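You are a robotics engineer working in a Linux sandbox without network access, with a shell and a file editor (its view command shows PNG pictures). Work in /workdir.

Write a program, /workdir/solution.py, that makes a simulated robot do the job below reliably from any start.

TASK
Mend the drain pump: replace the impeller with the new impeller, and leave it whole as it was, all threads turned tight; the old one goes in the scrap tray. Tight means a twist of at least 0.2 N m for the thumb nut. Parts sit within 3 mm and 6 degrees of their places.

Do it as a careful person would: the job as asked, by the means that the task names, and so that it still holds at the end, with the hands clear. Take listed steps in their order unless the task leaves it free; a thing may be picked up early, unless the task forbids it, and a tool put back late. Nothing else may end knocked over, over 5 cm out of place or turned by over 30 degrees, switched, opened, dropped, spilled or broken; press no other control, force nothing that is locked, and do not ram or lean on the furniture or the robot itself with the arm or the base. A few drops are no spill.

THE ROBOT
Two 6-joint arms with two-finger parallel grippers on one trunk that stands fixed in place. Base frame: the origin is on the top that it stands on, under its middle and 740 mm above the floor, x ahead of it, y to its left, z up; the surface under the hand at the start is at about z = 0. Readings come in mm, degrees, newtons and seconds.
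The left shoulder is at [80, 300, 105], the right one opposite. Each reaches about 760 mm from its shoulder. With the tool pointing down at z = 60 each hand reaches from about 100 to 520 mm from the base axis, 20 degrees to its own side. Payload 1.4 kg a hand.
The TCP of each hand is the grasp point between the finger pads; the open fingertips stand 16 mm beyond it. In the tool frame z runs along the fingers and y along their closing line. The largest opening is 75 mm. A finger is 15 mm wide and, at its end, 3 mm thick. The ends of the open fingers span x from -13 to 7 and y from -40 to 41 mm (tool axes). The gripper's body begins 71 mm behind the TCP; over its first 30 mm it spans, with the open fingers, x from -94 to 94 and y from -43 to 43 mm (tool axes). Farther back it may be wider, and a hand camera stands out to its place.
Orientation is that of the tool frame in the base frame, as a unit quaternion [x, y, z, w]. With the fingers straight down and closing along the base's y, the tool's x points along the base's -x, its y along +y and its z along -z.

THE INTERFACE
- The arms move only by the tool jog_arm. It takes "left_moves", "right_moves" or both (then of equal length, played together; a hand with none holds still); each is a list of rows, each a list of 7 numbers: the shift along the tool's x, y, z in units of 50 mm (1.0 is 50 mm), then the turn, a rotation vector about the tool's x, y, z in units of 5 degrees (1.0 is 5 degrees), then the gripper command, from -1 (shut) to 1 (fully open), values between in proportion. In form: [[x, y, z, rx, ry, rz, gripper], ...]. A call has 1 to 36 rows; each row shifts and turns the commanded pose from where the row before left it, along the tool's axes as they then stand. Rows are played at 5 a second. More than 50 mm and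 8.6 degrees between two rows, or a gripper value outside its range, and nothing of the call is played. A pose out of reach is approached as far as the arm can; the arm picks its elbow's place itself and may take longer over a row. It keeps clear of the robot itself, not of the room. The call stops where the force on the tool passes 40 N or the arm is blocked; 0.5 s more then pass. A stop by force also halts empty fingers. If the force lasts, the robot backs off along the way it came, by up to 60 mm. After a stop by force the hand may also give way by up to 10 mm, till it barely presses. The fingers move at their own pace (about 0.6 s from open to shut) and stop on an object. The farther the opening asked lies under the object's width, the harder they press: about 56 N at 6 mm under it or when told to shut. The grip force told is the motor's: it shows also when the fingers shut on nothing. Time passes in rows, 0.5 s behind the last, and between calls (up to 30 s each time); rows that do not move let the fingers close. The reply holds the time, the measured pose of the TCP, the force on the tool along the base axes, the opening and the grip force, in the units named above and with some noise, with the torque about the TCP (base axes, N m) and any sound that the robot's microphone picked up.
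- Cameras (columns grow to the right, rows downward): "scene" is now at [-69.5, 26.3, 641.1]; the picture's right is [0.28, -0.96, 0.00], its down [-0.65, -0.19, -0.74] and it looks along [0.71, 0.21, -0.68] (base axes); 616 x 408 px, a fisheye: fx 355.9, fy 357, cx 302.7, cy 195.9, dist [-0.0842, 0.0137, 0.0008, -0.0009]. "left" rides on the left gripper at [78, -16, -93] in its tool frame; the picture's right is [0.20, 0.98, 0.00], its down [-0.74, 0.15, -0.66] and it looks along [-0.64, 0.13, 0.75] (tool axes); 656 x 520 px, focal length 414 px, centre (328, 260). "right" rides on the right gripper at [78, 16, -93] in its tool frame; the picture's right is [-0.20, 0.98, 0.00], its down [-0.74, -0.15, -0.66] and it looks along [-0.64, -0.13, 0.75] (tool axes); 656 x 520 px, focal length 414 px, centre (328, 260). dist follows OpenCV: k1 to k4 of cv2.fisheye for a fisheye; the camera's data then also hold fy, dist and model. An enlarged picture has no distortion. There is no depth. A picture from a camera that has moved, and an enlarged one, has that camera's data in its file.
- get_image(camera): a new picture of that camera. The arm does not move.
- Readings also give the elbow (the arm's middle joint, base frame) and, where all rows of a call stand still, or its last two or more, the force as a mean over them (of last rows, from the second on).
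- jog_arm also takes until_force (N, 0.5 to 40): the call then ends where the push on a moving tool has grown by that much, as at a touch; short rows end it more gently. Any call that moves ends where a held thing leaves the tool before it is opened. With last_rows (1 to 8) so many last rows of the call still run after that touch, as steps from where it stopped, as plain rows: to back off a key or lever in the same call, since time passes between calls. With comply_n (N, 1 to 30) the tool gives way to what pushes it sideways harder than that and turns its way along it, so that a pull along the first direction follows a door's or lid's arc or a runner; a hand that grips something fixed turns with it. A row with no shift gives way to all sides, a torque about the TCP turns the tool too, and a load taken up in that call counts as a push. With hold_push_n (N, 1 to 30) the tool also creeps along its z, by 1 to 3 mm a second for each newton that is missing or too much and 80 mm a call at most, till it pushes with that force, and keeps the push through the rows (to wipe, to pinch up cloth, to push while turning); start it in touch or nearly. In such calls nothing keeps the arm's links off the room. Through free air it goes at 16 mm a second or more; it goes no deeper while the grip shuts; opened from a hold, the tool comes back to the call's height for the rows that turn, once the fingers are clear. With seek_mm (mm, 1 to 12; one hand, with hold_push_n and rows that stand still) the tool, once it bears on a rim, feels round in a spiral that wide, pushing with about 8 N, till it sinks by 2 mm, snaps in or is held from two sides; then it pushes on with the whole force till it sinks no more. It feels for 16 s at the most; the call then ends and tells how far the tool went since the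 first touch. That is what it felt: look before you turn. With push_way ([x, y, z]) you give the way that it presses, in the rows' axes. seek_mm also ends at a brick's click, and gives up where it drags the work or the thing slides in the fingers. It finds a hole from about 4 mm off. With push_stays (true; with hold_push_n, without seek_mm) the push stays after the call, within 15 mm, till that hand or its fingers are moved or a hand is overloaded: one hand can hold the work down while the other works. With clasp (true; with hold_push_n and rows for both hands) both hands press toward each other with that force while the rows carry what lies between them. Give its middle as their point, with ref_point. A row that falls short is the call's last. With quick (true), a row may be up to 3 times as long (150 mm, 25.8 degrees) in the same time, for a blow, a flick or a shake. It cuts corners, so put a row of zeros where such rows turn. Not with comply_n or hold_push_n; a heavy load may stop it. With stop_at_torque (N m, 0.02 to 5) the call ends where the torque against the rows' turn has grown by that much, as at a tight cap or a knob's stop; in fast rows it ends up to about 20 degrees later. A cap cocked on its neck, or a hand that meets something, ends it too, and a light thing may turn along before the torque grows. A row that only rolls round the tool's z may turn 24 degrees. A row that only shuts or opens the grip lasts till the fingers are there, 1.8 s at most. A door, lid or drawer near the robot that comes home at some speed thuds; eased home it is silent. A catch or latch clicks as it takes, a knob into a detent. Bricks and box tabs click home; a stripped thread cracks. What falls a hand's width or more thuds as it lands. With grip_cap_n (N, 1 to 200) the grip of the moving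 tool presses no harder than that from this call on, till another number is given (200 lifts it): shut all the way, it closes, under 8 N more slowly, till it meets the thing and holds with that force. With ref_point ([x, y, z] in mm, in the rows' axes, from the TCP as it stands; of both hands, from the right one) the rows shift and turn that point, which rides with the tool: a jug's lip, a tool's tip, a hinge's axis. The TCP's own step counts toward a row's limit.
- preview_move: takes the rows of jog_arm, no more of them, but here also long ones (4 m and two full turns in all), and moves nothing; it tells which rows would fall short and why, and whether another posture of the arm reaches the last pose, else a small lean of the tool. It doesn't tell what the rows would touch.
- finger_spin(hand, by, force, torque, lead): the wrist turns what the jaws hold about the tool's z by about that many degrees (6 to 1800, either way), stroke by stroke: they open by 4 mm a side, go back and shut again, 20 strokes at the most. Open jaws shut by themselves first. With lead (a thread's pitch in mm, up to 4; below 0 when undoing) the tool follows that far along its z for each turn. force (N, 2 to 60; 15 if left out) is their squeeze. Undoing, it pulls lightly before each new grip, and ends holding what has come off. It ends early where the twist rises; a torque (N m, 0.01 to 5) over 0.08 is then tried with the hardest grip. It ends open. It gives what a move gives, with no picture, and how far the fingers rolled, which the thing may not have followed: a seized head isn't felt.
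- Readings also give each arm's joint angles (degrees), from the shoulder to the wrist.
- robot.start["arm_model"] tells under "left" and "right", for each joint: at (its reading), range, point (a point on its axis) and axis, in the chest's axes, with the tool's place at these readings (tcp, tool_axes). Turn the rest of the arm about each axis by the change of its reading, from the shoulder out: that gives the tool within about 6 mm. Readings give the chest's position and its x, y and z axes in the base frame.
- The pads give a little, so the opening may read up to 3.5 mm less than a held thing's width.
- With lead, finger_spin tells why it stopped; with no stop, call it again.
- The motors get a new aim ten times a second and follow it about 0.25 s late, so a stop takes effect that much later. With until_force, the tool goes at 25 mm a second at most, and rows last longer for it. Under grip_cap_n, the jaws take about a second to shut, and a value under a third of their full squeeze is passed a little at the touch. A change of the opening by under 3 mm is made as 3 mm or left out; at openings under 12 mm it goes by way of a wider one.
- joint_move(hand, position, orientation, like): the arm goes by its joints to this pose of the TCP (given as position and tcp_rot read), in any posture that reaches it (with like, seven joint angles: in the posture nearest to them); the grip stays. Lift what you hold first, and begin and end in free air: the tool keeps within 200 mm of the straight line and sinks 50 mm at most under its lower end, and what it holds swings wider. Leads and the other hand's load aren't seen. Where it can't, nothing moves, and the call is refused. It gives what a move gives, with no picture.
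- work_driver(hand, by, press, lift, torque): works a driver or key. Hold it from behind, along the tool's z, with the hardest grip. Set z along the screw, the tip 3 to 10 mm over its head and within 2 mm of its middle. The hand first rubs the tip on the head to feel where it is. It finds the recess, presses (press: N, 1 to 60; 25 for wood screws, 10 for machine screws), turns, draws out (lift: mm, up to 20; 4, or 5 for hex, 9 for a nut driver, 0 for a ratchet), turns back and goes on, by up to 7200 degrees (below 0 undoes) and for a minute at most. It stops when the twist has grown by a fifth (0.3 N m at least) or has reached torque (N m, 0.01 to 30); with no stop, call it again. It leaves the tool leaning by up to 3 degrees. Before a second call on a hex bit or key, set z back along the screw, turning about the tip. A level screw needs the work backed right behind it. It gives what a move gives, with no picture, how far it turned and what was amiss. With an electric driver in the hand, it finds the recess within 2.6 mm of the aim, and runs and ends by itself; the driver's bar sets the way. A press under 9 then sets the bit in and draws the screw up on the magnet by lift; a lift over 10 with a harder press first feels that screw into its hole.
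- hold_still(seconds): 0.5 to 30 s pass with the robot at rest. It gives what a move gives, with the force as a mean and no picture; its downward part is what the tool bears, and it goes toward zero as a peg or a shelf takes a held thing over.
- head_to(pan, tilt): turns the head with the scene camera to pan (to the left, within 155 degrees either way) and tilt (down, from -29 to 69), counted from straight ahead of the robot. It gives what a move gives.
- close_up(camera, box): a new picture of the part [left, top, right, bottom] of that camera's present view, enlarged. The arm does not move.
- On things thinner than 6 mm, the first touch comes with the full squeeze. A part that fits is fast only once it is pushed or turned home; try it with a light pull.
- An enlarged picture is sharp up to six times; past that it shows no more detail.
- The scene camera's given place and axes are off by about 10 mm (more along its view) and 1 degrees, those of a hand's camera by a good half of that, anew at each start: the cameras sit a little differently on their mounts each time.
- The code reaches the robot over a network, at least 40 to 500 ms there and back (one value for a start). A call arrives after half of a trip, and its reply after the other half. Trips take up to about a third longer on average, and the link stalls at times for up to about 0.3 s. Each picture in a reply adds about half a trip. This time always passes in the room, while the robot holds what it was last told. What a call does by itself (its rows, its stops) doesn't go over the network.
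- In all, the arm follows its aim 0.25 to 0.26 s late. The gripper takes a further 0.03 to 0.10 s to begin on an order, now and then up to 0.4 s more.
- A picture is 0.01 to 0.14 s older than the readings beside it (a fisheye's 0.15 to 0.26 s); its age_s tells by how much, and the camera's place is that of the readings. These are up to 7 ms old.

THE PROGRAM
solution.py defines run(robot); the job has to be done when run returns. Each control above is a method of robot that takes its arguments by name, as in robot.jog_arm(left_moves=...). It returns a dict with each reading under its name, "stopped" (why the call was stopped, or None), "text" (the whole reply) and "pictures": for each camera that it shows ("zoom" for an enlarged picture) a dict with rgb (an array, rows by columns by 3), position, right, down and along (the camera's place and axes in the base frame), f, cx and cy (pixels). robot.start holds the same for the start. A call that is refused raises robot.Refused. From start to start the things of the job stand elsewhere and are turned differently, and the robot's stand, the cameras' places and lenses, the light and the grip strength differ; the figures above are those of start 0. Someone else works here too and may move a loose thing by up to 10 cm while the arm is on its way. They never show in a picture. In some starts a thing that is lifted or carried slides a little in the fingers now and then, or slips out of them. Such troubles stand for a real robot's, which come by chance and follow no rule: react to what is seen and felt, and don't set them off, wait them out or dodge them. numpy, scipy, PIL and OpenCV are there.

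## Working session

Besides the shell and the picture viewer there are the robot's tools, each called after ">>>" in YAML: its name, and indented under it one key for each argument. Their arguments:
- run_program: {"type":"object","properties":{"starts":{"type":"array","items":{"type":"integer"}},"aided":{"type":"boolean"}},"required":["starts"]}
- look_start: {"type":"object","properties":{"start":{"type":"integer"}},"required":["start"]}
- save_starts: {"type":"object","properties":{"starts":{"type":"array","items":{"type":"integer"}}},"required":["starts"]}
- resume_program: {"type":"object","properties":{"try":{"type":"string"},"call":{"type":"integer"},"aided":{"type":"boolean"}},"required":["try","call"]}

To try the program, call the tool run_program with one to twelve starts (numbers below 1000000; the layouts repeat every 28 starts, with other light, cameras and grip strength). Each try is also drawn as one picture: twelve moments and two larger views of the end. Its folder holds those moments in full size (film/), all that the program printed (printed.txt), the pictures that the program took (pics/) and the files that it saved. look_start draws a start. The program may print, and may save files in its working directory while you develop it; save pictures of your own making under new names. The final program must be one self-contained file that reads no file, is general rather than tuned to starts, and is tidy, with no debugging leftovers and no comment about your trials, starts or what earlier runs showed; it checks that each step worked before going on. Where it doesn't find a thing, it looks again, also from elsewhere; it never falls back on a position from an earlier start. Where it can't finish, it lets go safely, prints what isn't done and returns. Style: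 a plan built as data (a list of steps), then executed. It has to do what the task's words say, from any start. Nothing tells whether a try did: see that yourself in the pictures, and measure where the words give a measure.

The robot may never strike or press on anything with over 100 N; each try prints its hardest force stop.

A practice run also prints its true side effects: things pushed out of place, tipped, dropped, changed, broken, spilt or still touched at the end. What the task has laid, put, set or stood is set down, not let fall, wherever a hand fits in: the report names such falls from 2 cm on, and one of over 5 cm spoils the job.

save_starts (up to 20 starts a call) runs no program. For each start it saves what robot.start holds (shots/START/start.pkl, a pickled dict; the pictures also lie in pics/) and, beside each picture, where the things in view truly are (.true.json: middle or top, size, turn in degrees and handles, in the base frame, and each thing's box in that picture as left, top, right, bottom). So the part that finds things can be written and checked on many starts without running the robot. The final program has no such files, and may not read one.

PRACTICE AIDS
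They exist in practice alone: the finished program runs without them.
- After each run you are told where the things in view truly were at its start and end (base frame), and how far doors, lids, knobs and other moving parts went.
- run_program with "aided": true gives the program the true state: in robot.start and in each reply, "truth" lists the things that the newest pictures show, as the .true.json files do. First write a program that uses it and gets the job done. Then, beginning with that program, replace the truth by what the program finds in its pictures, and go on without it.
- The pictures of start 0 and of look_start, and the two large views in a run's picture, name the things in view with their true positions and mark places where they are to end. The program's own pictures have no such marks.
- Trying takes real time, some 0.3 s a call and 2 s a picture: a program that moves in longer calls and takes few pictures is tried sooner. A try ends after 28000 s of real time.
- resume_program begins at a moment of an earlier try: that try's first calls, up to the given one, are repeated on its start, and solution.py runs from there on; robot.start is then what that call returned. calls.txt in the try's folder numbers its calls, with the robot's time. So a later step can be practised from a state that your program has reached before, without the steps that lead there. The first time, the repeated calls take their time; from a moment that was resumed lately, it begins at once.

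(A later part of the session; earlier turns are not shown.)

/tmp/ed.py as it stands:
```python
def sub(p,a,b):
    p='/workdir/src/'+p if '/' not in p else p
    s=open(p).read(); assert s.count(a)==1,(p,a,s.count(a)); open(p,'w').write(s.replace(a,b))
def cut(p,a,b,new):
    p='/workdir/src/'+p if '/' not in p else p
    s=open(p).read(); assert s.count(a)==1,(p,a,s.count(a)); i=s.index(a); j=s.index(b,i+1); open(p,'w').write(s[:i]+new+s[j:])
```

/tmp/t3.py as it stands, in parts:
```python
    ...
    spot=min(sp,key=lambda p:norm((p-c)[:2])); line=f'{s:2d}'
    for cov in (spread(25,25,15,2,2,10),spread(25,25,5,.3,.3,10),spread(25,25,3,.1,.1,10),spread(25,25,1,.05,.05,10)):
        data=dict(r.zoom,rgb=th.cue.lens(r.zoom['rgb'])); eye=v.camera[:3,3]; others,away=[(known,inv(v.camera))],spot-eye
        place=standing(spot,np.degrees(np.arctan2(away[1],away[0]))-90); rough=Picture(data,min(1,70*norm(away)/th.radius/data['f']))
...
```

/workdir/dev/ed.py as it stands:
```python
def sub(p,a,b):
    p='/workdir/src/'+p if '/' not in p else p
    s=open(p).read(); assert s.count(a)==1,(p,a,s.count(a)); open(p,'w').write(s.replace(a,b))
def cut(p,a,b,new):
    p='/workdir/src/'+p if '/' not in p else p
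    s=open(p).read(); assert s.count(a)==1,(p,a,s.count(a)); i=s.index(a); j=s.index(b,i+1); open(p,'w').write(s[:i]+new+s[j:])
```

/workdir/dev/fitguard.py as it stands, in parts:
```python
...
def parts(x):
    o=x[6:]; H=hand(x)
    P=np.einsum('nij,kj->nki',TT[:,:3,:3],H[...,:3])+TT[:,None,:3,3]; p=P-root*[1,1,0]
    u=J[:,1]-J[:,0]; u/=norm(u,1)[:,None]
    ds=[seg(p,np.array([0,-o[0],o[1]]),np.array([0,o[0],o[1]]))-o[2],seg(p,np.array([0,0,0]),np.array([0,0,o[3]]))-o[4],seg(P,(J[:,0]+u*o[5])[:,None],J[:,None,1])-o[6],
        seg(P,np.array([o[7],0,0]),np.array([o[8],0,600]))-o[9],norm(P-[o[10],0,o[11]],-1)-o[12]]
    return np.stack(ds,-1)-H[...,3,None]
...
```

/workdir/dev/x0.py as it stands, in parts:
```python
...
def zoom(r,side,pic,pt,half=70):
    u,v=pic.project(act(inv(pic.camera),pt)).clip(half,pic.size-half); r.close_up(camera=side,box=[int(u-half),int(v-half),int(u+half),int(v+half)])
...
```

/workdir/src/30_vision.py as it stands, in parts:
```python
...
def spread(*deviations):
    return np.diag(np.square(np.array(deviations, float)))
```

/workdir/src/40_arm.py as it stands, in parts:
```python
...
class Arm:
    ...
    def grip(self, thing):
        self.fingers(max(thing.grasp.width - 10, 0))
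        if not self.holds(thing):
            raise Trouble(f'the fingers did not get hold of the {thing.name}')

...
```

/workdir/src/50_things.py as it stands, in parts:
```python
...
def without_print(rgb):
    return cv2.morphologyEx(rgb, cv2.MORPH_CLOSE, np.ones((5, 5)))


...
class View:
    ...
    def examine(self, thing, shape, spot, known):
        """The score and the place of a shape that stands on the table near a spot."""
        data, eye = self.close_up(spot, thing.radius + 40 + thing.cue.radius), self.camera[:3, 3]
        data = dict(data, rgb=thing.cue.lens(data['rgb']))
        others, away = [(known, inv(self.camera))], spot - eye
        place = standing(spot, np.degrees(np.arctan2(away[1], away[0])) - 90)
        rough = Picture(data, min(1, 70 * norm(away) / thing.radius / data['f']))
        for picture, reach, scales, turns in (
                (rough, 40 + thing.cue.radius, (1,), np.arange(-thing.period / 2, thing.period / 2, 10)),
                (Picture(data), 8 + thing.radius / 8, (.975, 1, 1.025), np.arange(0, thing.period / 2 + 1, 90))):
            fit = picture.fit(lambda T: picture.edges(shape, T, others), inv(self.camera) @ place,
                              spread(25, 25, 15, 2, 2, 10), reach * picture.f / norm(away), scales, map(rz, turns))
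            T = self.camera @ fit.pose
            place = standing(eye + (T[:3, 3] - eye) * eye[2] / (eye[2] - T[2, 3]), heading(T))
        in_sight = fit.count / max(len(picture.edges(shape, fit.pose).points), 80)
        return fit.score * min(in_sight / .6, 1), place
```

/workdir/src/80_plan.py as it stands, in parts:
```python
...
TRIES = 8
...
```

```bash
cd /workdir && python - <<'E'
s=open('/tmp/t3.py').read()
s=s.replace("for cov in (spread(25,25,15,2,2,10),spread(25,25,5,.3,.3,10),spread(25,25,3,.1,.1,10),spread(25,25,1,.05,.05,10)):","for K in (5,11,21,35):\n        cov=spread(25,25,10,.6,.6,10)").replace("th.cue.lens(r.zoom['rgb'])","cv2.morphologyEx(r.zoom['rgb'],cv2.MORPH_CLOSE,np.ones((K,K)))")
open('/tmp/t3.py','w').write(s)
E
(python /tmp/t3.py 'range(0,9)' > /tmp/s1.txt & python /tmp/t3.py 'range(9,18)' > /tmp/s2.txt; wait); cat /tmp/s1.txt /tmp/s2.txt
```

```text
 0 | s0.83 e  10,  -6,-0.5 z  -9 l 0.4 | s0.82 e  11,  -6,-0.4 z  -9 l 0.4 | s0.81 e  11,  -6,-0.4 z  -9 l 0.4 | s0.81 e  11,  -7,-0.5 z -10 l 0.4
 1 | s0.93 e   9,   3, 0.9 z   2 l 0.8 | s0.93 e   9,   3, 0.9 z   1 l 0.8 | s0.93 e   9,   3, 0.8 z   1 l 0.8 | s0.93 e   9,   3, 0.8 z   1 l 0.8
 2 | s0.84 e   6,  10, 0.1 z   7 l 0.5 | s0.84 e   6,  10, 0.1 z   7 l 0.5 | s0.84 e   7,  10, 0.2 z   6 l 0.5 | s0.84 e   7,  11, 0.1 z   6 l 0.5
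 3 | s0.96 e  11,   3, 0.3 z  14 l 0.6 | s0.93 e  11,   3, 0.3 z  14 l 0.6 | s0.89 e  11,   3, 0.3 z  13 l 0.6 | s0.76 e  12,   3, 0.5 z  13 l 0.5
 4 | s0.80 e  68,   3, 1.2 z  -4 l 0.1 | s0.77 e  59,  -1, 1.0 z   4 l 0.2 | s0.98 e  30, -14, 0.4 z  29 l 0.5 | s0.98 e  30, -14, 0.4 z  29 l 0.5
 5 | s0.87 e   6,  -1, 0.6 z -15 l 0.7 | s0.85 e   6,  -1, 0.5 z -15 l 0.7 | s0.82 e   6,  -0, 0.4 z -15 l 0.7 | s0.78 e   7,  -1, 0.4 z -16 l 0.7
 6 | s0.85 e  12,  -3, 0.4 z  12 l 0.6 | s0.84 e  13,  -3, 0.4 z  12 l 0.6 | s0.83 e  13,  -3, 0.4 z  12 l 0.6 | s0.76 e  13,  -4, 0.6 z  11 l 0.5
 7 | s0.83 e  13, -17,-0.7 z -16 l 0.7 | s0.82 e  13, -17,-0.6 z -16 l 0.7 | s0.80 e  13, -17,-0.8 z -17 l 0.7 | s0.78 e  14, -17,-0.7 z -17 l 0.7
 8 | s0.89 e -11,   5, 1.0 z   6 l 0.0 | s0.85 e -11,   5, 1.0 z   5 l 0.0 | s0.73 e -11,   5, 1.0 z   5 l 0.0 | s0.61 e -10,   5, 1.1 z   4 l 0.1
10 | s0.92 e -31, -10,-0.2 z   3 l 1.1 | s0.93 e -30, -10,-0.3 z   2 l 1.1 | s0.90 e -30, -10,-0.3 z   2 l 1.1 | s0.80 e -29, -11,-0.4 z   0 l 1.1
11 | s0.73 e -14,  -4, 1.1 z  -5 l 0.1 | s0.79 e   9, -16, 0.4 z -30 l 0.3 | s0.73 e   9, -16, 0.4 z -31 l 0.3 | s0.61 e -21,  -0, 0.8 z   2 l 0.1
12 | s0.81 e -18,  -1,-0.2 z  -8 l 0.2 | s0.81 e -17,  -1,-0.2 z  -9 l 0.2 | s0.81 e -17,  -1,-0.2 z  -9 l 0.2 | s0.81 e -17,  -1,-0.2 z  -9 l 0.2
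13 | s0.84 e  14,  21, 1.4 z  -3 l 0.8 | s0.84 e  14,  21, 1.3 z  -3 l 0.8 | s0.83 e  14,  13, 1.4 z  -4 l 0.8 | s0.84 e  15,  21, 1.4 z  -4 l 0.8
14 | s0.90 e  15,   0, 0.8 z   2 l 0.3 | s0.90 e  15,   0, 0.8 z   1 l 0.4 | s0.90 e  15,   0, 0.8 z   1 l 0.4 | s0.90 e  16,   0, 0.7 z   1 l 0.4
15 | s0.86 e  13,   6, 0.0 z  13 l 0.4 | s0.84 e  13,   7,-0.0 z  13 l 0.4 | s0.82 e  13,   7,-0.0 z  13 l 0.4 | s0.82 e  13,  -2,-0.2 z  13 l 0.4
16 | s0.84 e  22,  -1,-0.6 z  14 l 0.6 | s0.82 e  22,  -0,-0.5 z  13 l 0.4 | s0.76 e  23,   0,-0.6 z  13 l 0.4 | s0.68 e  23,   1,-0.6 z  12 l 0.2
17 | s0.79 e  11,   1, 0.0 z -10 l 1.8 | s0.79 e  12,  -2,-0.0 z -12 l 0.5 | s0.79 e  12,  -2, 0.1 z -12 l 0.5 | s0.75 e  12,  -2, 0.1 z -12 l 0.6
```

```bash
cd /workdir && PYTHONPATH=dev python - <<'E'
from ed import *
sub('50_things.py',"np.ones((5, 5)))","np.ones((21, 21)))")
sub('50_things.py',"spread(25, 25, 15, 2, 2, 10)","spread(25, 25, 20, 1, 1, 10)")
E
(python dev/t_spots.py 'range(0,9)' 1 > /tmp/s1.txt & python dev/t_spots.py 'range(9,18)' 1 > /tmp/s2.txt; wait); cat /tmp/s1.txt /tmp/s2.txt | sed 's/ [0-9]*s\( \|$\)/ /g'
```

```text
 0 | pump 0/3 d35 s0.82 e7,-1,-1 | scrap 0/1 d16 s0.80 e4,1,-1 | leafl 0/3 d48 s0.78 e11,-6,-0 | new i 0/40 d7 s0.82 e5,2,-0 
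 1 | pump 0/4 d43 s0.84 e2,5,1 | scrap 0/1 d5 s0.86 e5,3,1 | leafl 0/2 d53 s0.93 e9,4,1 | new i 0/28 d1 s0.81 e-1,3,1 
 2 | pump 0/8 d38 s0.80 e-1,8,-0 | scrap 0/1 d14 s0.68 e-3,4,-0 | leafl 0/2 d78 s0.84 e7,10,0 
 3 | pump 0/4 d30 s0.81 e4,1,0 | scrap 0/1 d15 s0.71 e3,-7,-0 | leafl 0/3 d59 s0.89 e11,3,0 | new i 0/37 d4 s0.84 e-2,-5,1 
 4 | pump 0/3 d28 s0.84 e11,-9,0 | scrap 0/1 d18 s0.79 e14,-21,1 | leafl 0/3 d73 s0.98 e30,-14,0 | new i 0/32 d13 s0.77 e2,-18,0 
 5 | pump 0/3 d31 s0.84 e4,0,1 | scrap 0/1 d8 s0.87 e5,3,0 | leafl 0/2 d55 s0.77 e5,7,1 | new i 0/34 d5 s0.88 e6,1,1 
 6 | pump 0/5 d43 s0.86 e1,2,0 | scrap 0/1 d16 s0.92 e3,-6,0 | leafl 0/4 d52 s0.83 e13,-3,0 | new i 0/25 d4 s0.70 e1,5,0 
 7 | pump 0/7 d16 s0.87 e12,-19,-1 | scrap 0/1 d36 s0.81 e10,-15,-1 | leafl 0/2 d64 s0.80 e14,-17,-1 | new i 1/45 d17 s0.82 e13,-13,-1 
 8 | pump 0/2 d56 s0.81 e-16,7,0 | scrap 0/1 d11 s0.85 e-16,2,0 | leafl 0/4 d82 s0.75 e-11,5,1 | new i 0/40 d21 s0.88 e-19,3,0 
 9 | pump 0/6 d30 s0.78 e-3,-6,-0 | scrap 0/1 d10 s0.75 e1,-3,-0 | new i 0/49 d10 s0.85 e-5,-6,0 
10 | pump 0/5 d51 s0.79 e-33,-6,-0 | scrap 0/1 d16 s0.85 e-34,-7,-0 | leafl 0/3 d118 s0.91 e-30,-10,-0 | new i 0/43 d37 s0.72 e-32,-9,-0 
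11 | pump 0/5 d25 s0.83 e9,-12,0 | scrap 0/1 d33 s0.83 e11,-3,-0 | leafl 0/2 d92 s0.73 e9,-16,0 | new i 0/43 d9 s0.77 e9,-7,0 
12 | pump 0/7 d44 s0.80 e-18,-5,0 | scrap 0/1 d27 s0.70 e-17,-5,-0 | leafl 1/2 d67 s0.79 e-17,-3,-0 | new i 0/32 d18 s0.84 e-17,-5,-0 
13 | pump 0/7 d40 s0.81 e9,14,1 | scrap 0/1 d35 s0.81 e10,15,1 | leafl 1/3 d77 s0.83 e15,21,1 | new i 0/26 d12 s0.71 e10,13,2 
14 | pump 0/4 d35 s0.79 e8,-0,1 | scrap 0/1 d15 s0.73 e10,-3,1 | leafl 0/2 d57 s0.90 e15,0,1 | new i 0/30 d7 s0.77 e11,-1,1 
15 | pump 0/6 d30 s0.78 e4,4,0 | scrap 0/1 d15 s0.85 e5,-3,-1 | leafl 1/3 d21 s0.82 e13,6,-0 | new i 0/32 d4 s0.76 e0,-3,1 
16 | pump 0/5 d22 s0.90 e12,-9,-0 | scrap 0/1 d44 s0.39 e11,-17,-0 | leafl 0/2 d77 s0.77 e22,-1,-1 | new i 1/33 d19 s0.73 e13,-13,0 
17 | pump 0/3 d28 s0.85 e10,-0,1 | scrap 0/1 d1 s0.92 e11,2,0 | leafl 0/2 d48 s0.76 e12,1,0 | new i 0/26 d14 s0.89 e12,-0,0 
```

```bash
cd /workdir && PYTHONPATH=dev python - <<'E'
from ed import *
sub('50_things.py',"spread(25, 25, 20, 1, 1, 10)","spread(25, 25, 20, 1.5, 1.5, 10)")
E
(python dev/t_spots.py 'range(0,9)' 1 > /tmp/s1.txt & python dev/t_spots.py 'range(9,18)' 1 > /tmp/s2.txt; wait); cat /tmp/s1.txt /tmp/s2.txt | sed 's/ [0-9]*s\( \|$\)/ /g; s/ [0-9]\/[0-9]* d[0-9]*//g'
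./mk.sh
```

```text
 0 | pump s0.82 e7,-1,-1 | scrap s0.80 e4,1,-1 | leafl s0.78 e11,-3,-0 | new i s0.82 e5,2,-0 
 1 | pump s0.84 e2,5,1 | scrap s0.86 e5,3,1 | leafl s0.93 e9,4,1 | new i s0.81 e-1,3,1 
 2 | pump s0.80 e-1,8,-0 | scrap s0.72 e-3,4,0 | leafl s0.83 e7,7,0 
 3 | pump s0.81 e4,1,0 | scrap s0.81 e3,-7,0 | leafl s0.89 e11,3,0 | new i s0.84 e-2,-5,1 
 4 | pump s0.84 e11,-9,0 | scrap s0.71 e16,-21,-1 | leafl s0.98 e30,-14,0 | new i s0.79 e2,-18,0 
 5 | pump s0.84 e4,0,1 | scrap s0.88 e5,3,0 | leafl s0.80 e5,6,1 | new i s0.88 e6,1,1 
 6 | pump s0.87 e1,2,0 | scrap s0.92 e3,-6,0 | leafl s0.83 e13,-3,0 | new i s0.70 e1,5,-0 
 7 | pump s0.86 e12,-19,-1 | scrap s0.80 e10,-15,-1 | leafl s0.79 e14,-20,-1 | new i s0.82 e13,-13,-1 
 8 | pump s0.81 e-16,7,0 | scrap s0.88 e-15,2,0 | leafl s0.75 e-11,5,1 | new i s0.88 e-19,3,0 
 9 | pump s0.78 e-3,-6,-0 | scrap s0.77 e2,-1,-1 | new i s0.84 e-5,-6,0 
10 | pump s0.79 e-33,-6,-0 | scrap s0.90 e-34,-7,-0 | leafl s0.93 e-30,-10,-1 | new i s0.74 e-32,-9,-0 
11 | pump s0.83 e9,-12,0 | scrap s0.84 e11,-3,-0 | leafl s0.73 e9,-16,0 | new i s0.77 e9,-7,0 
12 | pump s0.80 e-18,-5,0 | scrap s0.75 e-17,-5,-0 | leafl s0.81 e-17,-4,-0 | new i s0.83 e-17,-5,-0 
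13 | pump s0.81 e9,14,1 | scrap s0.81 e10,15,1 | leafl s0.83 e15,21,2 | new i s0.74 e10,13,2 
14 | pump s0.79 e8,-0,1 | scrap s0.73 e10,-3,0 | leafl s0.91 e15,0,1 | new i s0.78 e11,-1,1 
15 | pump s0.78 e4,4,0 | scrap s0.85 e5,-3,-1 | leafl s0.82 e13,6,-0 | new i s0.74 e0,-3,1 
16 | pump s0.90 e12,-9,-0 | scrap s0.39 e11,-17,-0 | leafl s0.78 e22,-1,-0 | new i s0.75 e13,-13,0 
17 | pump s0.85 e10,-0,1 | scrap s0.92 e11,2,0 | leafl s0.77 e12,1,0 | new i s0.89 e12,-0,0 
```

>>> run_program:
  starts: [5,6,7,8,12,14,17,10,15,29,31,60]
  aided: true

```text
start 5: the program ran to its end; ended at 2622 s after 2027 calls; force stops 0; side effects: none; picture: runs/032_start5/film.png
truly, at the start (base frame, mm): pump volute middle [250.0, 144.0, 80.0], turned -90.0 degrees; lint chamber middle [250.0, 157.0, 112.0], turned -90.0 degrees; new impeller middle [148.0, -9.0, 12.0], turned -61.0 degrees; thumb nut middle [250.0, 196.0, 132.0], turned -90.0 degrees; thumb nut middle [250.0, 104.0, 132.0], turned -90.0 degrees; scrap top [230.0, -130.0, 4.0], turned -112.0 degrees; pump leaflet middle [512.0, 26.0, 133.0], turned -82.0 degrees; scrap tray middle [230.0, -130.0, 11.0], turned -112.0 degrees
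truly, at the end (base frame, mm): seal ring middle [251.0, 150.0, 63.0], turned -90.0 degrees; pump volute middle [251.0, 144.0, 80.0], turned -90.0 degrees; lint chamber middle [250.0, 158.0, 112.0], turned -90.0 degrees; new impeller middle [250.0, 150.0, 76.0], turned -90.0 degrees; thumb nut middle [250.0, 196.0, 138.0], turned -21.0 degrees; thumb nut middle [327.0, 296.0, 8.0], turned -44.0 degrees; impeller middle [230.0, -130.0, 16.0], turned -53.0 degrees; scrap top [230.0, -130.0, 4.0], turned -112.0 degrees; scrap tray middle [230.0, -130.0, 11.0], turned -112.0 degrees
set aside lint chamber: the lint chamber faces the other way
set aside lint chamber: the pump is not seen
set aside lint chamber: the pump is not seen
set aside lint chamber: the lint chamber faces the other way
fit lint chamber: the pump is not seen
run down first thumb nut: the first thumb nut does not go on
run down first thumb nut: the first thumb nut does not go on
run down first thumb nut: the first thumb nut does not go on
run down first thumb nut: the first thumb nut does not go on
run down first thumb nut: the first thumb nut does not go on
run down first thumb nut: the first thumb nut does not go on
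run down first thumb nut: the first thumb nut does not go on
run down first thumb nut: no hand can turn the first thumb nut
Not done: run down first thumb nut; run down second thumb nut; tighten second thumb nut; tighten first thumb nut

start 6: the program ran to its end; ended at 1493 s after 980 calls; force stops 2, the hardest at 48 N; side effects: none; picture: runs/032_start6/film.png
truly, at the start (base frame, mm): pump volute middle [250.0, 144.0, 80.0], turned -90.0 degrees; lint chamber middle [250.0, 157.0, 112.0], turned -90.0 degrees; new impeller middle [270.0, 284.0, 12.0], turned 110.0 degrees; thumb nut middle [250.0, 196.0, 132.0], turned -90.0 degrees; thumb nut middle [250.0, 104.0, 132.0], turned -90.0 degrees; scrap top [183.0, -157.0, 4.0], turned 29.0 degrees; scrap tray middle [183.0, -157.0, 11.0], turned 29.0 degrees; pump leaflet middle [516.0, 80.0, 133.0], turned -77.0 degrees
truly, at the end (base frame, mm): pump volute middle [250.0, 144.0, 80.0], turned -90.0 degrees; lint chamber middle [250.0, 157.0, 112.0], turned -90.0 degrees; thumb nut middle [250.0, 196.0, 132.0], turned -108.0 degrees; thumb nut middle [250.0, 104.0, 132.0], turned -14.0 degrees; impeller middle [184.0, -157.0, 16.0], turned -81.0 degrees; scrap top [183.0, -157.0, 4.0], turned 29.0 degrees; scrap tray middle [183.0, -157.0, 11.0], turned 29.0 degrees; pump leaflet middle [516.0, 80.0, 133.0], turned -77.0 degrees
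fit lint chamber: the lint chamber does not go on
fit lint chamber: stopped in row 17 (left hand): the force on the tool passed its limit at 48 N (the readings are from after the stop); the commanded pose is now the measured one
fit lint chamber: stopped in row 9 (left hand): the force on the tool passed its limit at 40 N (the readings are from after the stop); the commanded pose is now the measured one
run down first thumb nut: the left arm cannot go on this way
run down second thumb nut: the second thumb nut is not where it was
The pump has its new impeller and is closed tight; the old one is in the scrap tray.

start 7: the program ran to its end; ended at 987 s after 680 calls; force stops 0; side effects: none; picture: runs/032_start7/film.png
truly, at the start (base frame, mm): seal ring middle [250.0, 50.0, 62.0], turned -90.0 degrees; pump volute middle [250.0, 44.0, 80.0], turned -90.0 degrees; lint chamber middle [250.0, 57.0, 112.0], turned -90.0 degrees; new impeller middle [63.0, -88.0, 12.0], turned 0.0 degrees; thumb nut middle [250.0, 96.0, 132.0], turned -90.0 degrees; thumb nut middle [250.0, 4.0, 132.0], turned -90.0 degrees; scrap top [233.0, -228.0, 4.0], turned -92.0 degrees; scrap tray middle [233.0, -228.0, 11.0], turned -92.0 degrees; pump leaflet middle [541.0, 42.0, 133.0], turned -85.0 degrees
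truly, at the end (base frame, mm): seal ring middle [250.0, 50.0, 63.0], turned -90.0 degrees; pump volute middle [250.0, 44.0, 80.0], turned -90.0 degrees; lint chamber middle [250.0, 57.0, 112.0], turned -90.0 degrees; new impeller middle [250.0, 50.0, 76.0], turned -30.0 degrees; thumb nut middle [250.0, 96.0, 137.0], turned -129.0 degrees; thumb nut middle [372.0, 130.0, 8.0], turned -37.0 degrees; impeller middle [234.0, -230.0, 16.0], turned 180.0 degrees; scrap top [233.0, -228.0, 4.0], turned -92.0 degrees; scrap tray middle [233.0, -228.0, 11.0], turned -92.0 degrees
unscrew second thumb nut: the second thumb nut has to be taken another way
set aside lint chamber: the lint chamber faces the other way
set aside lint chamber: the lint chamber faces the other way
run down first thumb nut: the left arm cannot go on this way
run down first thumb nut: the left arm cannot go on this way
run down first thumb nut: the left arm cannot go on this way
run down first thumb nut: the left arm cannot go on this way
run down first thumb nut: no hand can turn the first thumb nut
run down first thumb nut: no hand can turn the first thumb nut
run down first thumb nut: no hand can turn the first thumb nut
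run down first thumb nut: no hand can turn the first thumb nut
Not done: run down first thumb nut; run down second thumb nut; tighten second thumb nut; tighten first thumb nut

start 8: the program ran to its end; ended at 1012 s after 562 calls; force stops 0; side effects: none; picture: runs/032_start8/film.png
truly, at the start (base frame, mm): pump volute middle [250.0, 44.0, 80.0], turned -90.0 degrees; lint chamber middle [250.0, 57.0, 112.0], turned -90.0 degrees; new impeller middle [82.0, -53.0, 12.0], turned 31.0 degrees; thumb nut middle [250.0, 96.0, 132.0], turned -90.0 degrees; thumb nut middle [250.0, 4.0, 132.0], turned -90.0 degrees; scrap top [251.0, -133.0, 4.0], turned -96.0 degrees; pump leaflet middle [512.0, 72.0, 133.0], turned -103.0 degrees; scrap tray middle [251.0, -133.0, 11.0], turned -96.0 degrees
truly, at the end (base frame, mm): seal ring middle [250.0, 50.0, 63.0], turned -90.0 degrees; pump volute middle [250.0, 44.0, 80.0], turned -90.0 degrees; lint chamber middle [250.0, 57.0, 112.0], turned -90.0 degrees; new impeller middle [250.0, 50.0, 76.0], turned -30.0 degrees; thumb nut middle [250.0, 96.0, 137.0], turned -68.0 degrees; thumb nut middle [153.0, -20.0, 8.0], turned 24.0 degrees; impeller middle [248.0, -138.0, 16.0], turned -166.0 degrees; scrap top [251.0, -133.0, 4.0], turned -96.0 degrees; scrap tray middle [251.0, -133.0, 11.0], turned -96.0 degrees; pump leaflet middle [512.0, 72.0, 133.0], turned -103.0 degrees
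unscrew second thumb nut: the second thumb nut has to be taken another way
run down first thumb nut: the left arm cannot go on this way
run down first thumb nut: the left arm cannot go on this way
run down first thumb nut: the left arm cannot go on this way
run down first thumb nut: the left arm cannot go on this way
run down first thumb nut: no hand can turn the first thumb nut
run down first thumb nut: no hand can turn the first thumb nut
run down first thumb nut: no hand can turn the first thumb nut
run down first thumb nut: no hand can turn the first thumb nut
Not done: run down first thumb nut; run down second thumb nut; tighten second thumb nut; tighten first thumb nut

start 12: the program ran to its end; ended at 1510 s after 860 calls; force stops 0; side effects: none; picture: runs/032_start12/film.png
truly, at the start (base frame, mm): pump volute middle [250.0, 44.0, 80.0], turned -90.0 degrees; lint chamber middle [250.0, 57.0, 112.0], turned -90.0 degrees; new impeller middle [119.0, 102.0, 12.0], turned 35.0 degrees; thumb nut middle [250.0, 96.0, 132.0], turned -90.0 degrees; thumb nut middle [250.0, 4.0, 132.0], turned -90.0 degrees; scrap top [178.0, -109.0, 4.0], turned -76.0 degrees; pump leaflet middle [519.0, 79.0, 133.0], turned -79.0 degrees; scrap tray middle [178.0, -109.0, 11.0], turned -76.0 degrees
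truly, at the end (base frame, mm): seal ring middle [250.0, 49.0, 63.0], turned -90.0 degrees; pump volute middle [250.0, 44.0, 80.0], turned -90.0 degrees; lint chamber middle [250.0, 57.0, 112.0], turned -90.0 degrees; new impeller middle [250.0, 50.0, 76.0], turned -29.0 degrees; thumb nut middle [250.0, 96.0, 138.0], turned 1.0 degrees; thumb nut middle [134.0, 10.0, 8.0], turned -61.0 degrees; impeller middle [177.0, -109.0, 16.0], turned -155.0 degrees; scrap top [178.0, -109.0, 4.0], turned -76.0 degrees; scrap tray middle [178.0, -109.0, 11.0], turned -76.0 degrees; pump leaflet middle [519.0, 79.0, 133.0], turned -79.0 degrees
run down first thumb nut: the first thumb nut does not go on
run down first thumb nut: the left arm cannot go on this way
run down first thumb nut: the left arm cannot go on this way
run down first thumb nut: the left arm cannot go on this way
run down first thumb nut: no hand can turn the first thumb nut
run down first thumb nut: no hand can turn the first thumb nut
run down first thumb nut: no hand can turn the first thumb nut
run down first thumb nut: no hand can turn the first thumb nut
Not done: run down first thumb nut; run down second thumb nut; tighten second thumb nut; tighten first thumb nut

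start 14: the program ran to its end; ended at 528 s after 282 calls; force stops 0; side effects: none; picture: runs/032_start14/film.png
truly, at the start (base frame, mm): seal ring middle [250.0, 50.0, 62.0], turned -90.0 degrees; pump volute middle [250.0, 44.0, 80.0], turned -90.0 degrees; lint chamber middle [250.0, 57.0, 112.0], turned -90.0 degrees; new impeller middle [282.0, -125.0, 12.0], turned -129.0 degrees; thumb nut middle [250.0, 96.0, 132.0], turned -90.0 degrees; thumb nut middle [250.0, 4.0, 132.0], turned -90.0 degrees; scrap top [171.0, -111.0, 4.0], turned -88.0 degrees; pump leaflet middle [512.0, 105.0, 133.0], turned -75.0 degrees; scrap tray middle [171.0, -111.0, 11.0], turned -88.0 degrees
truly, at the end (base frame, mm): seal ring middle [250.0, 50.0, 63.0], turned -90.0 degrees; pump volute middle [250.0, 44.0, 80.0], turned -90.0 degrees; lint chamber middle [250.0, 57.0, 112.0], turned -90.0 degrees; new impeller middle [282.0, -125.0, 12.0], turned -129.0 degrees; thumb nut middle [126.0, 60.0, 8.0], turned -92.0 degrees; thumb nut middle [251.0, 208.0, 8.0], turned 24.0 degrees; scrap top [171.0, -111.0, 4.0], turned -88.0 degrees; scrap tray middle [171.0, -111.0, 11.0], turned -88.0 degrees; pump leaflet middle [512.0, 105.0, 133.0], turned -75.0 degrees
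unscrew second thumb nut: the second thumb nut has to be taken another way
set aside lint chamber: the lint chamber faces the other way
set aside lint chamber: the lint chamber faces the other way
set aside lint chamber: the lint chamber faces the other way
set aside lint chamber: the pump is not seen
set aside lint chamber: the pump is not seen
set aside lint chamber: the pump is not seen
set aside lint chamber: the pump is not seen
set aside lint chamber: the lint chamber faces the other way
Not done: set aside lint chamber; set aside volute; scrap old impeller, scrap tray; fit new impeller; fit volute; fit lint chamber; run down first thumb nut; run down second thumb nut; tighten second thumb nut; tighten first thumb nut

start 17: the program ran to its end; ended at 1041 s after 564 calls; force stops 0; side effects: none; picture: runs/032_start17/film.png
truly, at the start (base frame, mm): pump volute middle [200.0, -6.0, 80.0], turned -90.0 degrees; lint chamber middle [200.0, 7.0, 112.0], turned -90.0 degrees; new impeller middle [61.0, -107.0, 12.0], turned -130.0 degrees; thumb nut middle [200.0, 46.0, 132.0], turned -90.0 degrees; thumb nut middle [200.0, -46.0, 132.0], turned -90.0 degrees; scrap top [171.0, -169.0, 4.0], turned -5.0 degrees; scrap tray middle [171.0, -169.0, 11.0], turned -5.0 degrees; pump leaflet middle [427.0, 25.0, 133.0], turned -91.0 degrees
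truly, at the end (base frame, mm): seal ring middle [200.0, 0.0, 63.0], turned -90.0 degrees; pump volute middle [200.0, -6.0, 80.0], turned -90.0 degrees; lint chamber middle [200.0, 8.0, 112.0], turned -90.0 degrees; new impeller middle [200.0, 0.0, 76.0], turned -90.0 degrees; thumb nut middle [200.0, 46.0, 137.0], turned -138.0 degrees; thumb nut middle [290.0, -247.0, 8.0], turned -147.0 degrees; impeller middle [172.0, -170.0, 16.0], turned -76.0 degrees; scrap top [171.0, -169.0, 4.0], turned -5.0 degrees; scrap tray middle [171.0, -169.0, 11.0], turned -5.0 degrees; pump leaflet middle [427.0, 25.0, 133.0], turned -91.0 degrees
run down first thumb nut: the left arm cannot go on this way
run down first thumb nut: the left arm cannot go on this way
run down first thumb nut: the left arm cannot go on this way
run down first thumb nut: the left arm cannot go on this way
run down first thumb nut: no hand can turn the first thumb nut
run down first thumb nut: no hand can turn the first thumb nut
run down first thumb nut: no hand can turn the first thumb nut
run down first thumb nut: no hand can turn the first thumb nut
Not done: run down first thumb nut; run down second thumb nut; tighten second thumb nut; tighten first thumb nut

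start 10: the program ran to its end; ended at 1083 s after 694 calls; force stops 0; side effects: none; picture: runs/032_start10/film.png
truly, at the start (base frame, mm): seal ring middle [250.0, 150.0, 62.0], turned -90.0 degrees; pump volute middle [250.0, 144.0, 80.0], turned -90.0 degrees; lint chamber middle [250.0, 157.0, 112.0], turned -90.0 degrees; new impeller middle [264.0, -5.0, 12.0], turned 172.0 degrees; thumb nut middle [250.0, 196.0, 132.0], turned -90.0 degrees; thumb nut middle [250.0, 104.0, 132.0], turned -90.0 degrees; scrap top [128.0, 61.0, 4.0], turned 108.0 degrees; pump leaflet middle [461.0, 205.0, 133.0], turned -100.0 degrees; scrap tray middle [128.0, 61.0, 11.0], turned 108.0 degrees
truly, at the end (base frame, mm): seal ring middle [250.0, 150.0, 62.0], turned -90.0 degrees; pump volute middle [250.0, 144.0, 80.0], turned -90.0 degrees; lint chamber middle [250.0, 157.0, 112.0], turned -91.0 degrees; new impeller middle [250.0, 150.0, 76.0], turned 90.0 degrees; thumb nut middle [250.0, 196.0, 132.0], turned -78.0 degrees; thumb nut middle [250.0, 104.0, 132.0], turned -17.0 degrees; impeller middle [129.0, 63.0, 16.0], turned -82.0 degrees; scrap top [128.0, 61.0, 4.0], turned 108.0 degrees; pump leaflet middle [461.0, 205.0, 133.0], turned -100.0 degrees; scrap tray middle [128.0, 61.0, 11.0], turned 108.0 degrees
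run down first thumb nut: the left arm cannot go on this way
The pump has its new impeller and is closed tight; the old one is in the scrap tray.

start 15: the program ran to its end; ended at 1265 s after 658 calls; force stops 0; side effects: none; picture: runs/032_start15/film.png
truly, at the start (base frame, mm): seal ring middle [250.0, 0.0, 62.0], turned -90.0 degrees; pump volute middle [250.0, -6.0, 80.0], turned -90.0 degrees; lint chamber middle [250.0, 7.0, 112.0], turned -90.0 degrees; new impeller middle [158.0, -270.0, 12.0], turned 89.0 degrees; thumb nut middle [250.0, 46.0, 132.0], turned -90.0 degrees; thumb nut middle [250.0, -46.0, 132.0], turned -90.0 degrees; scrap top [294.0, -227.0, 4.0], turned -113.0 degrees; scrap tray middle [294.0, -227.0, 11.0], turned -113.0 degrees; pump leaflet middle [509.0, -52.0, 133.0], turned -92.0 degrees
truly, at the end (base frame, mm): seal ring middle [250.0, 0.0, 63.0], turned -90.0 degrees; pump volute middle [250.0, -6.0, 80.0], turned -90.0 degrees; lint chamber middle [250.0, 7.0, 112.0], turned -90.0 degrees; new impeller middle [250.0, 0.0, 76.0], turned -150.0 degrees; thumb nut middle [250.0, 46.0, 137.0], turned -166.0 degrees; thumb nut middle [125.0, -83.0, 8.0], turned 26.0 degrees; impeller middle [291.0, -230.0, 16.0], turned 176.0 degrees; scrap top [294.0, -227.0, 4.0], turned -113.0 degrees; scrap tray middle [294.0, -227.0, 11.0], turned -113.0 degrees; pump leaflet middle [509.0, -52.0, 133.0], turned -92.0 degrees
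fit new impeller: the right arm cannot go on this way
fit volute: the volute is not in the fingers as it should be
fit volute: the volute does not come down as it should
fit volute: the volute does not come down as it should
run down first thumb nut: the left arm cannot go on this way
run down first thumb nut: the left arm cannot go on this way
run down first thumb nut: the left arm cannot go on this way
run down first thumb nut: the left arm cannot go on this way
run down first thumb nut: no hand can turn the first thumb nut
run down first thumb nut: no hand can turn the first thumb nut
run down first thumb nut: no hand can turn the first thumb nut
run down first thumb nut: no hand can turn the first thumb nut
Not done: run down first thumb nut; run down second thumb nut; tighten second thumb nut; tighten first thumb nut

start 29: the program ran to its end; ended at 1615 s after 966 calls; force stops 13, the hardest at 45 N; side effects: none; picture: runs/032_start29/film.png
truly, at the start (base frame, mm): seal ring middle [250.0, 50.0, 62.0], turned -90.0 degrees; pump volute middle [250.0, 44.0, 80.0], turned -90.0 degrees; lint chamber middle [250.0, 57.0, 112.0], turned -90.0 degrees; new impeller middle [84.0, 70.0, 12.0], turned -54.0 degrees; thumb nut middle [250.0, 96.0, 132.0], turned -90.0 degrees; thumb nut middle [250.0, 4.0, 132.0], turned -90.0 degrees; scrap top [252.0, -119.0, 4.0], turned -104.0 degrees; scrap tray middle [252.0, -119.0, 11.0], turned -104.0 degrees; pump leaflet middle [527.0, 80.0, 133.0], turned -80.0 degrees
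truly, at the end (base frame, mm): seal ring middle [251.0, 50.0, 62.0], turned -90.0 degrees; pump volute middle [250.0, 44.0, 80.0], turned -91.0 degrees; lint chamber middle [250.0, 57.0, 112.0], turned -91.0 degrees; thumb nut middle [250.0, 96.0, 132.0], turned -52.0 degrees; thumb nut middle [250.0, 4.0, 132.0], turned -89.0 degrees; impeller middle [251.0, -122.0, 16.0], turned -161.0 degrees; scrap top [252.0, -119.0, 4.0], turned -104.0 degrees; scrap tray middle [252.0, -119.0, 11.0], turned -104.0 degrees; pump leaflet middle [527.0, 80.0, 133.0], turned -80.0 degrees
fit lint chamber: the lint chamber is not where it was
tighten second thumb nut: the second thumb nut does not get tight
The pump has its new impeller and is closed tight; the old one is in the scrap tray.

start 31: the program ran to its end; ended at 1792 s after 942 calls; force stops 13, the hardest at 43 N; side effects: none; picture: runs/032_start31/film.png
truly, at the start (base frame, mm): seal ring middle [250.0, 50.0, 62.0], turned -90.0 degrees; pump volute middle [250.0, 44.0, 80.0], turned -90.0 degrees; lint chamber middle [250.0, 57.0, 112.0], turned -90.0 degrees; new impeller middle [46.0, -100.0, 12.0], turned 122.0 degrees; thumb nut middle [250.0, 96.0, 132.0], turned -90.0 degrees; thumb nut middle [250.0, 4.0, 132.0], turned -90.0 degrees; scrap top [152.0, -140.0, 4.0], turned 171.0 degrees; pump leaflet middle [503.0, 146.0, 133.0], turned -94.0 degrees; scrap tray middle [152.0, -140.0, 11.0], turned 171.0 degrees
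truly, at the end (base frame, mm): seal ring middle [251.0, 50.0, 63.0], turned -90.0 degrees; pump volute middle [250.0, 44.0, 80.0], turned -91.0 degrees; lint chamber middle [250.0, 57.0, 112.0], turned -91.0 degrees; new impeller middle [250.0, 50.0, 76.0], turned 150.0 degrees; thumb nut middle [250.0, 96.0, 132.0], turned -83.0 degrees; thumb nut middle [250.0, 4.0, 133.0], turned -60.0 degrees; impeller middle [152.0, -143.0, 16.0], turned -59.0 degrees; scrap top [152.0, -140.0, 4.0], turned 171.0 degrees; scrap tray middle [152.0, -140.0, 11.0], turned 171.0 degrees; pump leaflet middle [503.0, 146.0, 133.0], turned -94.0 degrees
fit new impeller: the new impeller is not where it was
tighten second thumb nut: the second thumb nut does not get tight
The pump has its new impeller and is closed tight; the old one is in the scrap tray.

start 60: the program ran to its end; ended at 1362 s after 739 calls; force stops 0; side effects: none; picture: runs/032_start60/film.png
truly, at the start (base frame, mm): pump volute middle [250.0, -6.0, 80.0], turned -90.0 degrees; lint chamber middle [250.0, 7.0, 112.0], turned -90.0 degrees; new impeller middle [96.0, -176.0, 12.0], turned -144.0 degrees; thumb nut middle [250.0, 46.0, 132.0], turned -90.0 degrees; thumb nut middle [250.0, -46.0, 132.0], turned -90.0 degrees; scrap top [277.0, -218.0, 4.0], turned -66.0 degrees; scrap tray middle [277.0, -218.0, 11.0], turned -66.0 degrees; pump leaflet middle [553.0, -126.0, 133.0], turned -84.0 degrees
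truly, at the end (base frame, mm): seal ring middle [250.0, 0.0, 62.0], turned -90.0 degrees; pump volute middle [250.0, -6.0, 80.0], turned -90.0 degrees; lint chamber middle [250.0, 7.0, 112.0], turned -90.0 degrees; new impeller middle [250.0, 0.0, 76.0], turned -30.0 degrees; thumb nut middle [250.0, 46.0, 132.0], turned -90.0 degrees; thumb nut middle [250.0, -46.0, 132.0], turned -15.0 degrees; impeller middle [277.0, -218.0, 16.0], turned -166.0 degrees; scrap top [277.0, -218.0, 4.0], turned -66.0 degrees; scrap tray middle [277.0, -218.0, 11.0], turned -66.0 degrees; pump leaflet middle [553.0, -126.0, 133.0], turned -84.0 degrees
fit new impeller: the right arm cannot go on this way
fit new impeller: the new impeller has to be taken another way
run down first thumb nut: the left arm cannot go on this way
The pump has its new impeller and is closed tight; the old one is in the scrap tray.
```

```bash
cd /workdir
grep -h "out of reach" runs/032_*/log.txt | grep "^#" | cut -c1-250 | head -30; awk '/==== STEP 14/,0' runs/032_start8/log.txt | grep -B14 -A3 -m1 "cannot go" | cut -c1-230
```

```text
#442 t679.4 jog_ar l n14 [254.7, 193.6, 152.0] F [-0.4, -12.9, 3.5] [0.64, 0.27, 0.07] w 24.9 51.2 {'quick': True, 'stop_at_torque': 0.35} left hand out of reach, approached as far as the arm can: row 10 (row 10: joint 4, 6 at its end (1 is at the sh
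#831 t1456.8 jog_ar l n14 [257.2, 96.9, 155.1] F [-5.2, -3.4, 0.0] [-0.07, -0.02, 0.2] w 24.4 45.4 {'quick': True, 'stop_at_torque': 0.35} left hand out of reach, approached as far as the arm can: row 8 (row 8: joint 4, 6 at its end (1 is at the shou
#843 t1476.4 jog_ar l n13 [255.3, 96.5, 151.8] F [-6.3, -1.4, -0.5] [-0.26, -0.02, 0.2] w 24.9 47.1 {'quick': True, 'stop_at_torque': 0.35} left hand out of reach, approached as far as the arm can: row 8 (row 8: joint 4, 6 at its end (1 is at the sho
#855 t1499.2 jog_ar l n12 [255.9, 96.8, 152.6] F [-6.7, -4.3, -0.3] [-0.3, 0.11, 0.23] w 24.5 42.8 {'quick': True, 'stop_at_torque': 0.35} left hand out of reach, approached as far as the arm can: row 8 (row 8: joint 4, 6 at its end (1 is at the shou
#324 t649.6 jog_ar r n3 [157.7, -267.0, 57.0] F [0.0, 0.8, 1.3] [0.07, 0.07, -0.04] w 31.9 0.1  right hand out of reach, approached as far as the arm can: row 3 (row 3: the arm would meet the robot's body; short by 8.0 mm and 0.0 degrees)
#604 t1167.6 jog_ar l n14 [256.0, 50.0, 154.3] F [-6.0, 0.7, -0.5] [-0.28, 0.14, 0.06] w 24.4 43.7 {'quick': True, 'stop_at_torque': 0.35} left hand out of reach, approached as far as the arm can: row 9 (row 9: joint 4, 6 at its end (1 is at the shou
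#622 t1196.1 jog_ar l n13 [255.6, 49.6, 154.2] F [-4.1, -1.2, 0.1] [-0.41, 0.13, 0.07] w 24.4 45.6 {'quick': True, 'stop_at_torque': 0.35} left hand out of reach, approached as far as the arm can: row 9 (row 9: joint 4, 6 at its end (1 is at the shou
#635 t1219.2 jog_ar l n13 [254.9, 49.8, 152.1] F [-3.7, -1.8, 0.4] [-0.21, 0.22, 0.11] w 24.4 46.0 {'quick': True, 'stop_at_torque': 0.35} left hand out of reach, approached as far as the arm can: row 9 (row 9: joint 4, 6 at its end (1 is at the shou
#652 t1247.7 jog_ar l n13 [253.2, 50.9, 151.9] F [-1.8, -11.9, 4.9] [0.53, 0.02, 0.18] w 24.6 46.8 {'quick': True, 'stop_at_torque': 0.35} left hand out of reach, approached as far as the arm can: row 9 (row 9: joint 6 at its end (1 is at the shoulde
#516 t947.4 jog_ar l n14 [204.1, 45.1, 156.3] F [-5.0, -0.1, -0.2] [-0.2, 0.2, 0.1] w 24.4 43.3 {'quick': True, 'stop_at_torque': 0.35} left hand out of reach, approached as far as the arm can: row 9 (row 9: joint 4, 6 at its end (1 is at the shoulde
#531 t973.7 jog_ar l n13 [204.0, 45.2, 155.4] F [-8.4, 1.0, 0.0] [-0.35, 0.05, 0.05] w 24.4 44.9 {'quick': True, 'stop_at_torque': 0.35} left hand out of reach, approached as far as the arm can: row 9 (row 9: joint 4, 6 at its end (1 is at the should
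#545 t999.0 jog_ar l n13 [202.6, 45.4, 154.3] F [-5.1, -1.3, 0.1] [-0.36, 0.19, 0.15] w 25.0 47.3 {'quick': True, 'stop_at_torque': 0.35} left hand out of reach, approached as far as the arm can: row 9 (row 9: joint 4, 6 at its end (1 is at the shoul
#558 t1023.1 jog_ar l n12 [203.4, 44.8, 153.9] F [-4.0, -1.6, 0.1] [-0.22, 0.09, 0.09] w 24.4 47.4 {'quick': True, 'stop_at_torque': 0.35} left hand out of reach, approached as far as the arm can: row 8 (row 8: joint 4, 6 at its end (1 is at the shou
#702 t1044.6 jog_ar l n13 [256.2, 202.9, 147.2] F [0.0, -9.7, 3.7] [0.58, 0.19, 0.04] w 24.8 55.0 {'quick': True, 'stop_at_torque': 0.35} left hand out of reach, approached as far as the arm can: row 9 (row 9: joint 4, 6 at its end (1 is at the shoul
#295 t550.0 jog_ar r n2 [99.2, -173.7, 47.3] F [-0.1, 0.3, 2.3] [-0.1, 0.02, -0.02] w 32.2 0.1  right hand out of reach, approached as far as the arm can: row 1 (row 1: the arm would meet the robot's body; short by 5.0 mm and 0.0 degrees)
#462 t877.5 jog_ar l n14 [255.8, 44.3, 150.8] F [-3.7, -13.8, 2.1] [0.69, -0.06, 0.1] w 24.5 52.1 {'quick': True, 'stop_at_torque': 0.35} left hand out of reach, approached as far as the arm can: row 10 (row 10: joint 4, 6 at its end (1 is at the sho
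#635 t917.6 jog_ar l n14 [256.0, 93.5, 153.3] F [-6.6, -2.3, 0.0] [-0.21, 0.06, 0.07] w 24.5 49.3 {'quick': True, 'stop_at_torque': 0.35} left hand out of reach, approached as far as the arm can: row 9 (row 9: joint 4, 6 at its end (1 is at the shoul
#647 t935.0 jog_ar l n13 [257.7, 94.1, 151.8] F [-6.6, -1.5, -0.1] [-0.33, -0.07, 0.07] w 24.8 53.7 {'quick': True, 'stop_at_torque': 0.35} left hand out of reach, approached as far as the arm can: row 9 (row 9: joint 4, 6 at its end (1 is at the sho
#661 t954.4 jog_ar l n13 [256.7, 94.5, 152.2] F [-2.3, -13.4, 4.9] [0.69, 0.15, 0.11] w 25.1 53.7 {'quick': True, 'stop_at_torque': 0.35} left hand out of reach, approached as far as the arm can: row 9 (row 9: joint 4, 6 at its end (1 is at the shoul
#675 t974.3 jog_ar l n13 [254.9, 93.7, 149.5] F [-0.4, -10.7, 2.7] [0.58, 0.16, 0.12] w 24.5 53.6 {'quick': True, 'stop_at_torque': 0.35} left hand out of reach, approached as far as the arm can: row 9 (row 9: joint 4, 6 at its end (1 is at the shoul
#511 t931.1 jog_ar l n14 [256.3, 102.8, 150.9] F [-2.1, -11.4, 4.4] [0.53, -0.04, 0.16] w 24.4 49.2 {'quick': True, 'stop_at_torque': 0.35} left hand out of reach, approached as far as the arm can: row 8 (row 8: joint 4, 6 at its end (1 is at the sho
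#529 t956.8 jog_ar l n13 [257.6, 101.9, 151.6] F [-7.0, -3.9, 0.1] [-0.09, 0.17, 0.17] w 24.4 50.3 {'quick': True, 'stop_at_torque': 0.35} left hand out of reach, approached as far as the arm can: row 8 (row 8: joint 4, 6 at its end (1 is at the shou
#543 t978.6 jog_ar l n13 [256.3, 103.0, 149.4] F [-2.3, -12.9, 3.8] [0.55, 0.04, 0.15] w 24.8 52.7 {'quick': True, 'stop_at_torque': 0.35} left hand out of reach, approached as far as the arm can: row 8 (row 8: joint 4, 6 at its end (1 is at the shou
#557 t1000.3 jog_ar l n13 [255.3, 103.0, 149.6] F [-3.2, -12.2, 2.3] [0.55, 0.05, 0.19] w 24.4 50.3 {'quick': True, 'stop_at_torque': 0.35} left hand out of reach, approached as far as the arm can: row 8 (row 8: joint 4, 6 at its end (1 is at the sho
   fit 504.3 measure score 0.78 n 154 moved [0.26 0.75 0.21 0.19 0.01 0.  ] sd [0.46 0.23 0.48 0.8  0.77 4.  ] 0.4s
  < seat True 6.21 [([250.0, 96.0, 138.0], -59.0)]
#505 t922.9 jog_ar l n1 [247.3, 100.6, 151.5] F [-3.7, 2.2, -2.6] [-0.01, -0.01, -0.03] w 41.6 0.0 
#506 t923.9 jog_ar l n1 [249.2, 99.5, 152.0] F [-2.9, 2.0, -0.3] [0.01, 0.02, -0.06] w 41.6 0.2 
#507 t925.4 jog_ar l n4 [250.2, 98.2, 151.0] F [5.0, -6.1, 3.4] [0.13, 0.01, 0.06] w 41.6 0.1 {'quick': True}
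#508 get_image {'camera': 'left'}
  > check_seat left  first thumb nut 
   fit 508.1 sight score 0.83 n 359 moved [ 1.31 -1.08  0.34 -0.04 -0.19 -0.08] sd [0.23 0.1  0.27 0.07 0.1  0.12] 1.2s
   fit 508.2 measure score 0.78 n 152 moved [ 0.34  0.69 -0.01  0.    0.   -0.  ] sd [0.38 0.18 0.44 0.29 0.29 3.  ] 0.1s
  < seat True 6.2 [([250.0, 96.0, 138.0], -59.0)]
#509 t927.5 jog_ar l n1 [247.5, 100.1, 151.4] F [-2.6, 4.3, -3.1] [-0.03, -0.06, 0.02] w 41.6 0.1 
#510 t928.8 jog_ar l n1 [247.2, 99.9, 151.5] F [-2.1, 2.6, -0.1] [-0.08, -0.01, -0.02] w 24.4 49.2 
#511 t931.1 jog_ar l n14 [256.3, 102.8, 150.9] F [-2.1, -11.4, 4.4] [0.53, -0.04, 0.16] w 24.4 49.2 {'quick': True, 'stop_at_torque': 0.35} left hand out of reach, approached as far as the arm can: row 8 (row 8: joint 4, 6 at its 
#512 t932.1 joint_ l n0 [255.9, 99.8, 150.8] F [0.7, -1.7, 0.8] [0.24, 0.11, -0.02] w 24.4 48.6 {'like': [49.6, -1.2, 0.0, 99.1, 84.0, 84.2, -117.6]}
!! run down first thumb nut: the left arm cannot go on this way
  > recover
  > withdraw left
#513 t933.0 jog_ar l n1 [255.8, 99.6, 150.7] F [0.0, 0.1, -0.8] [0.07, 0.02, 0.02] w 24.4 48.7 
```

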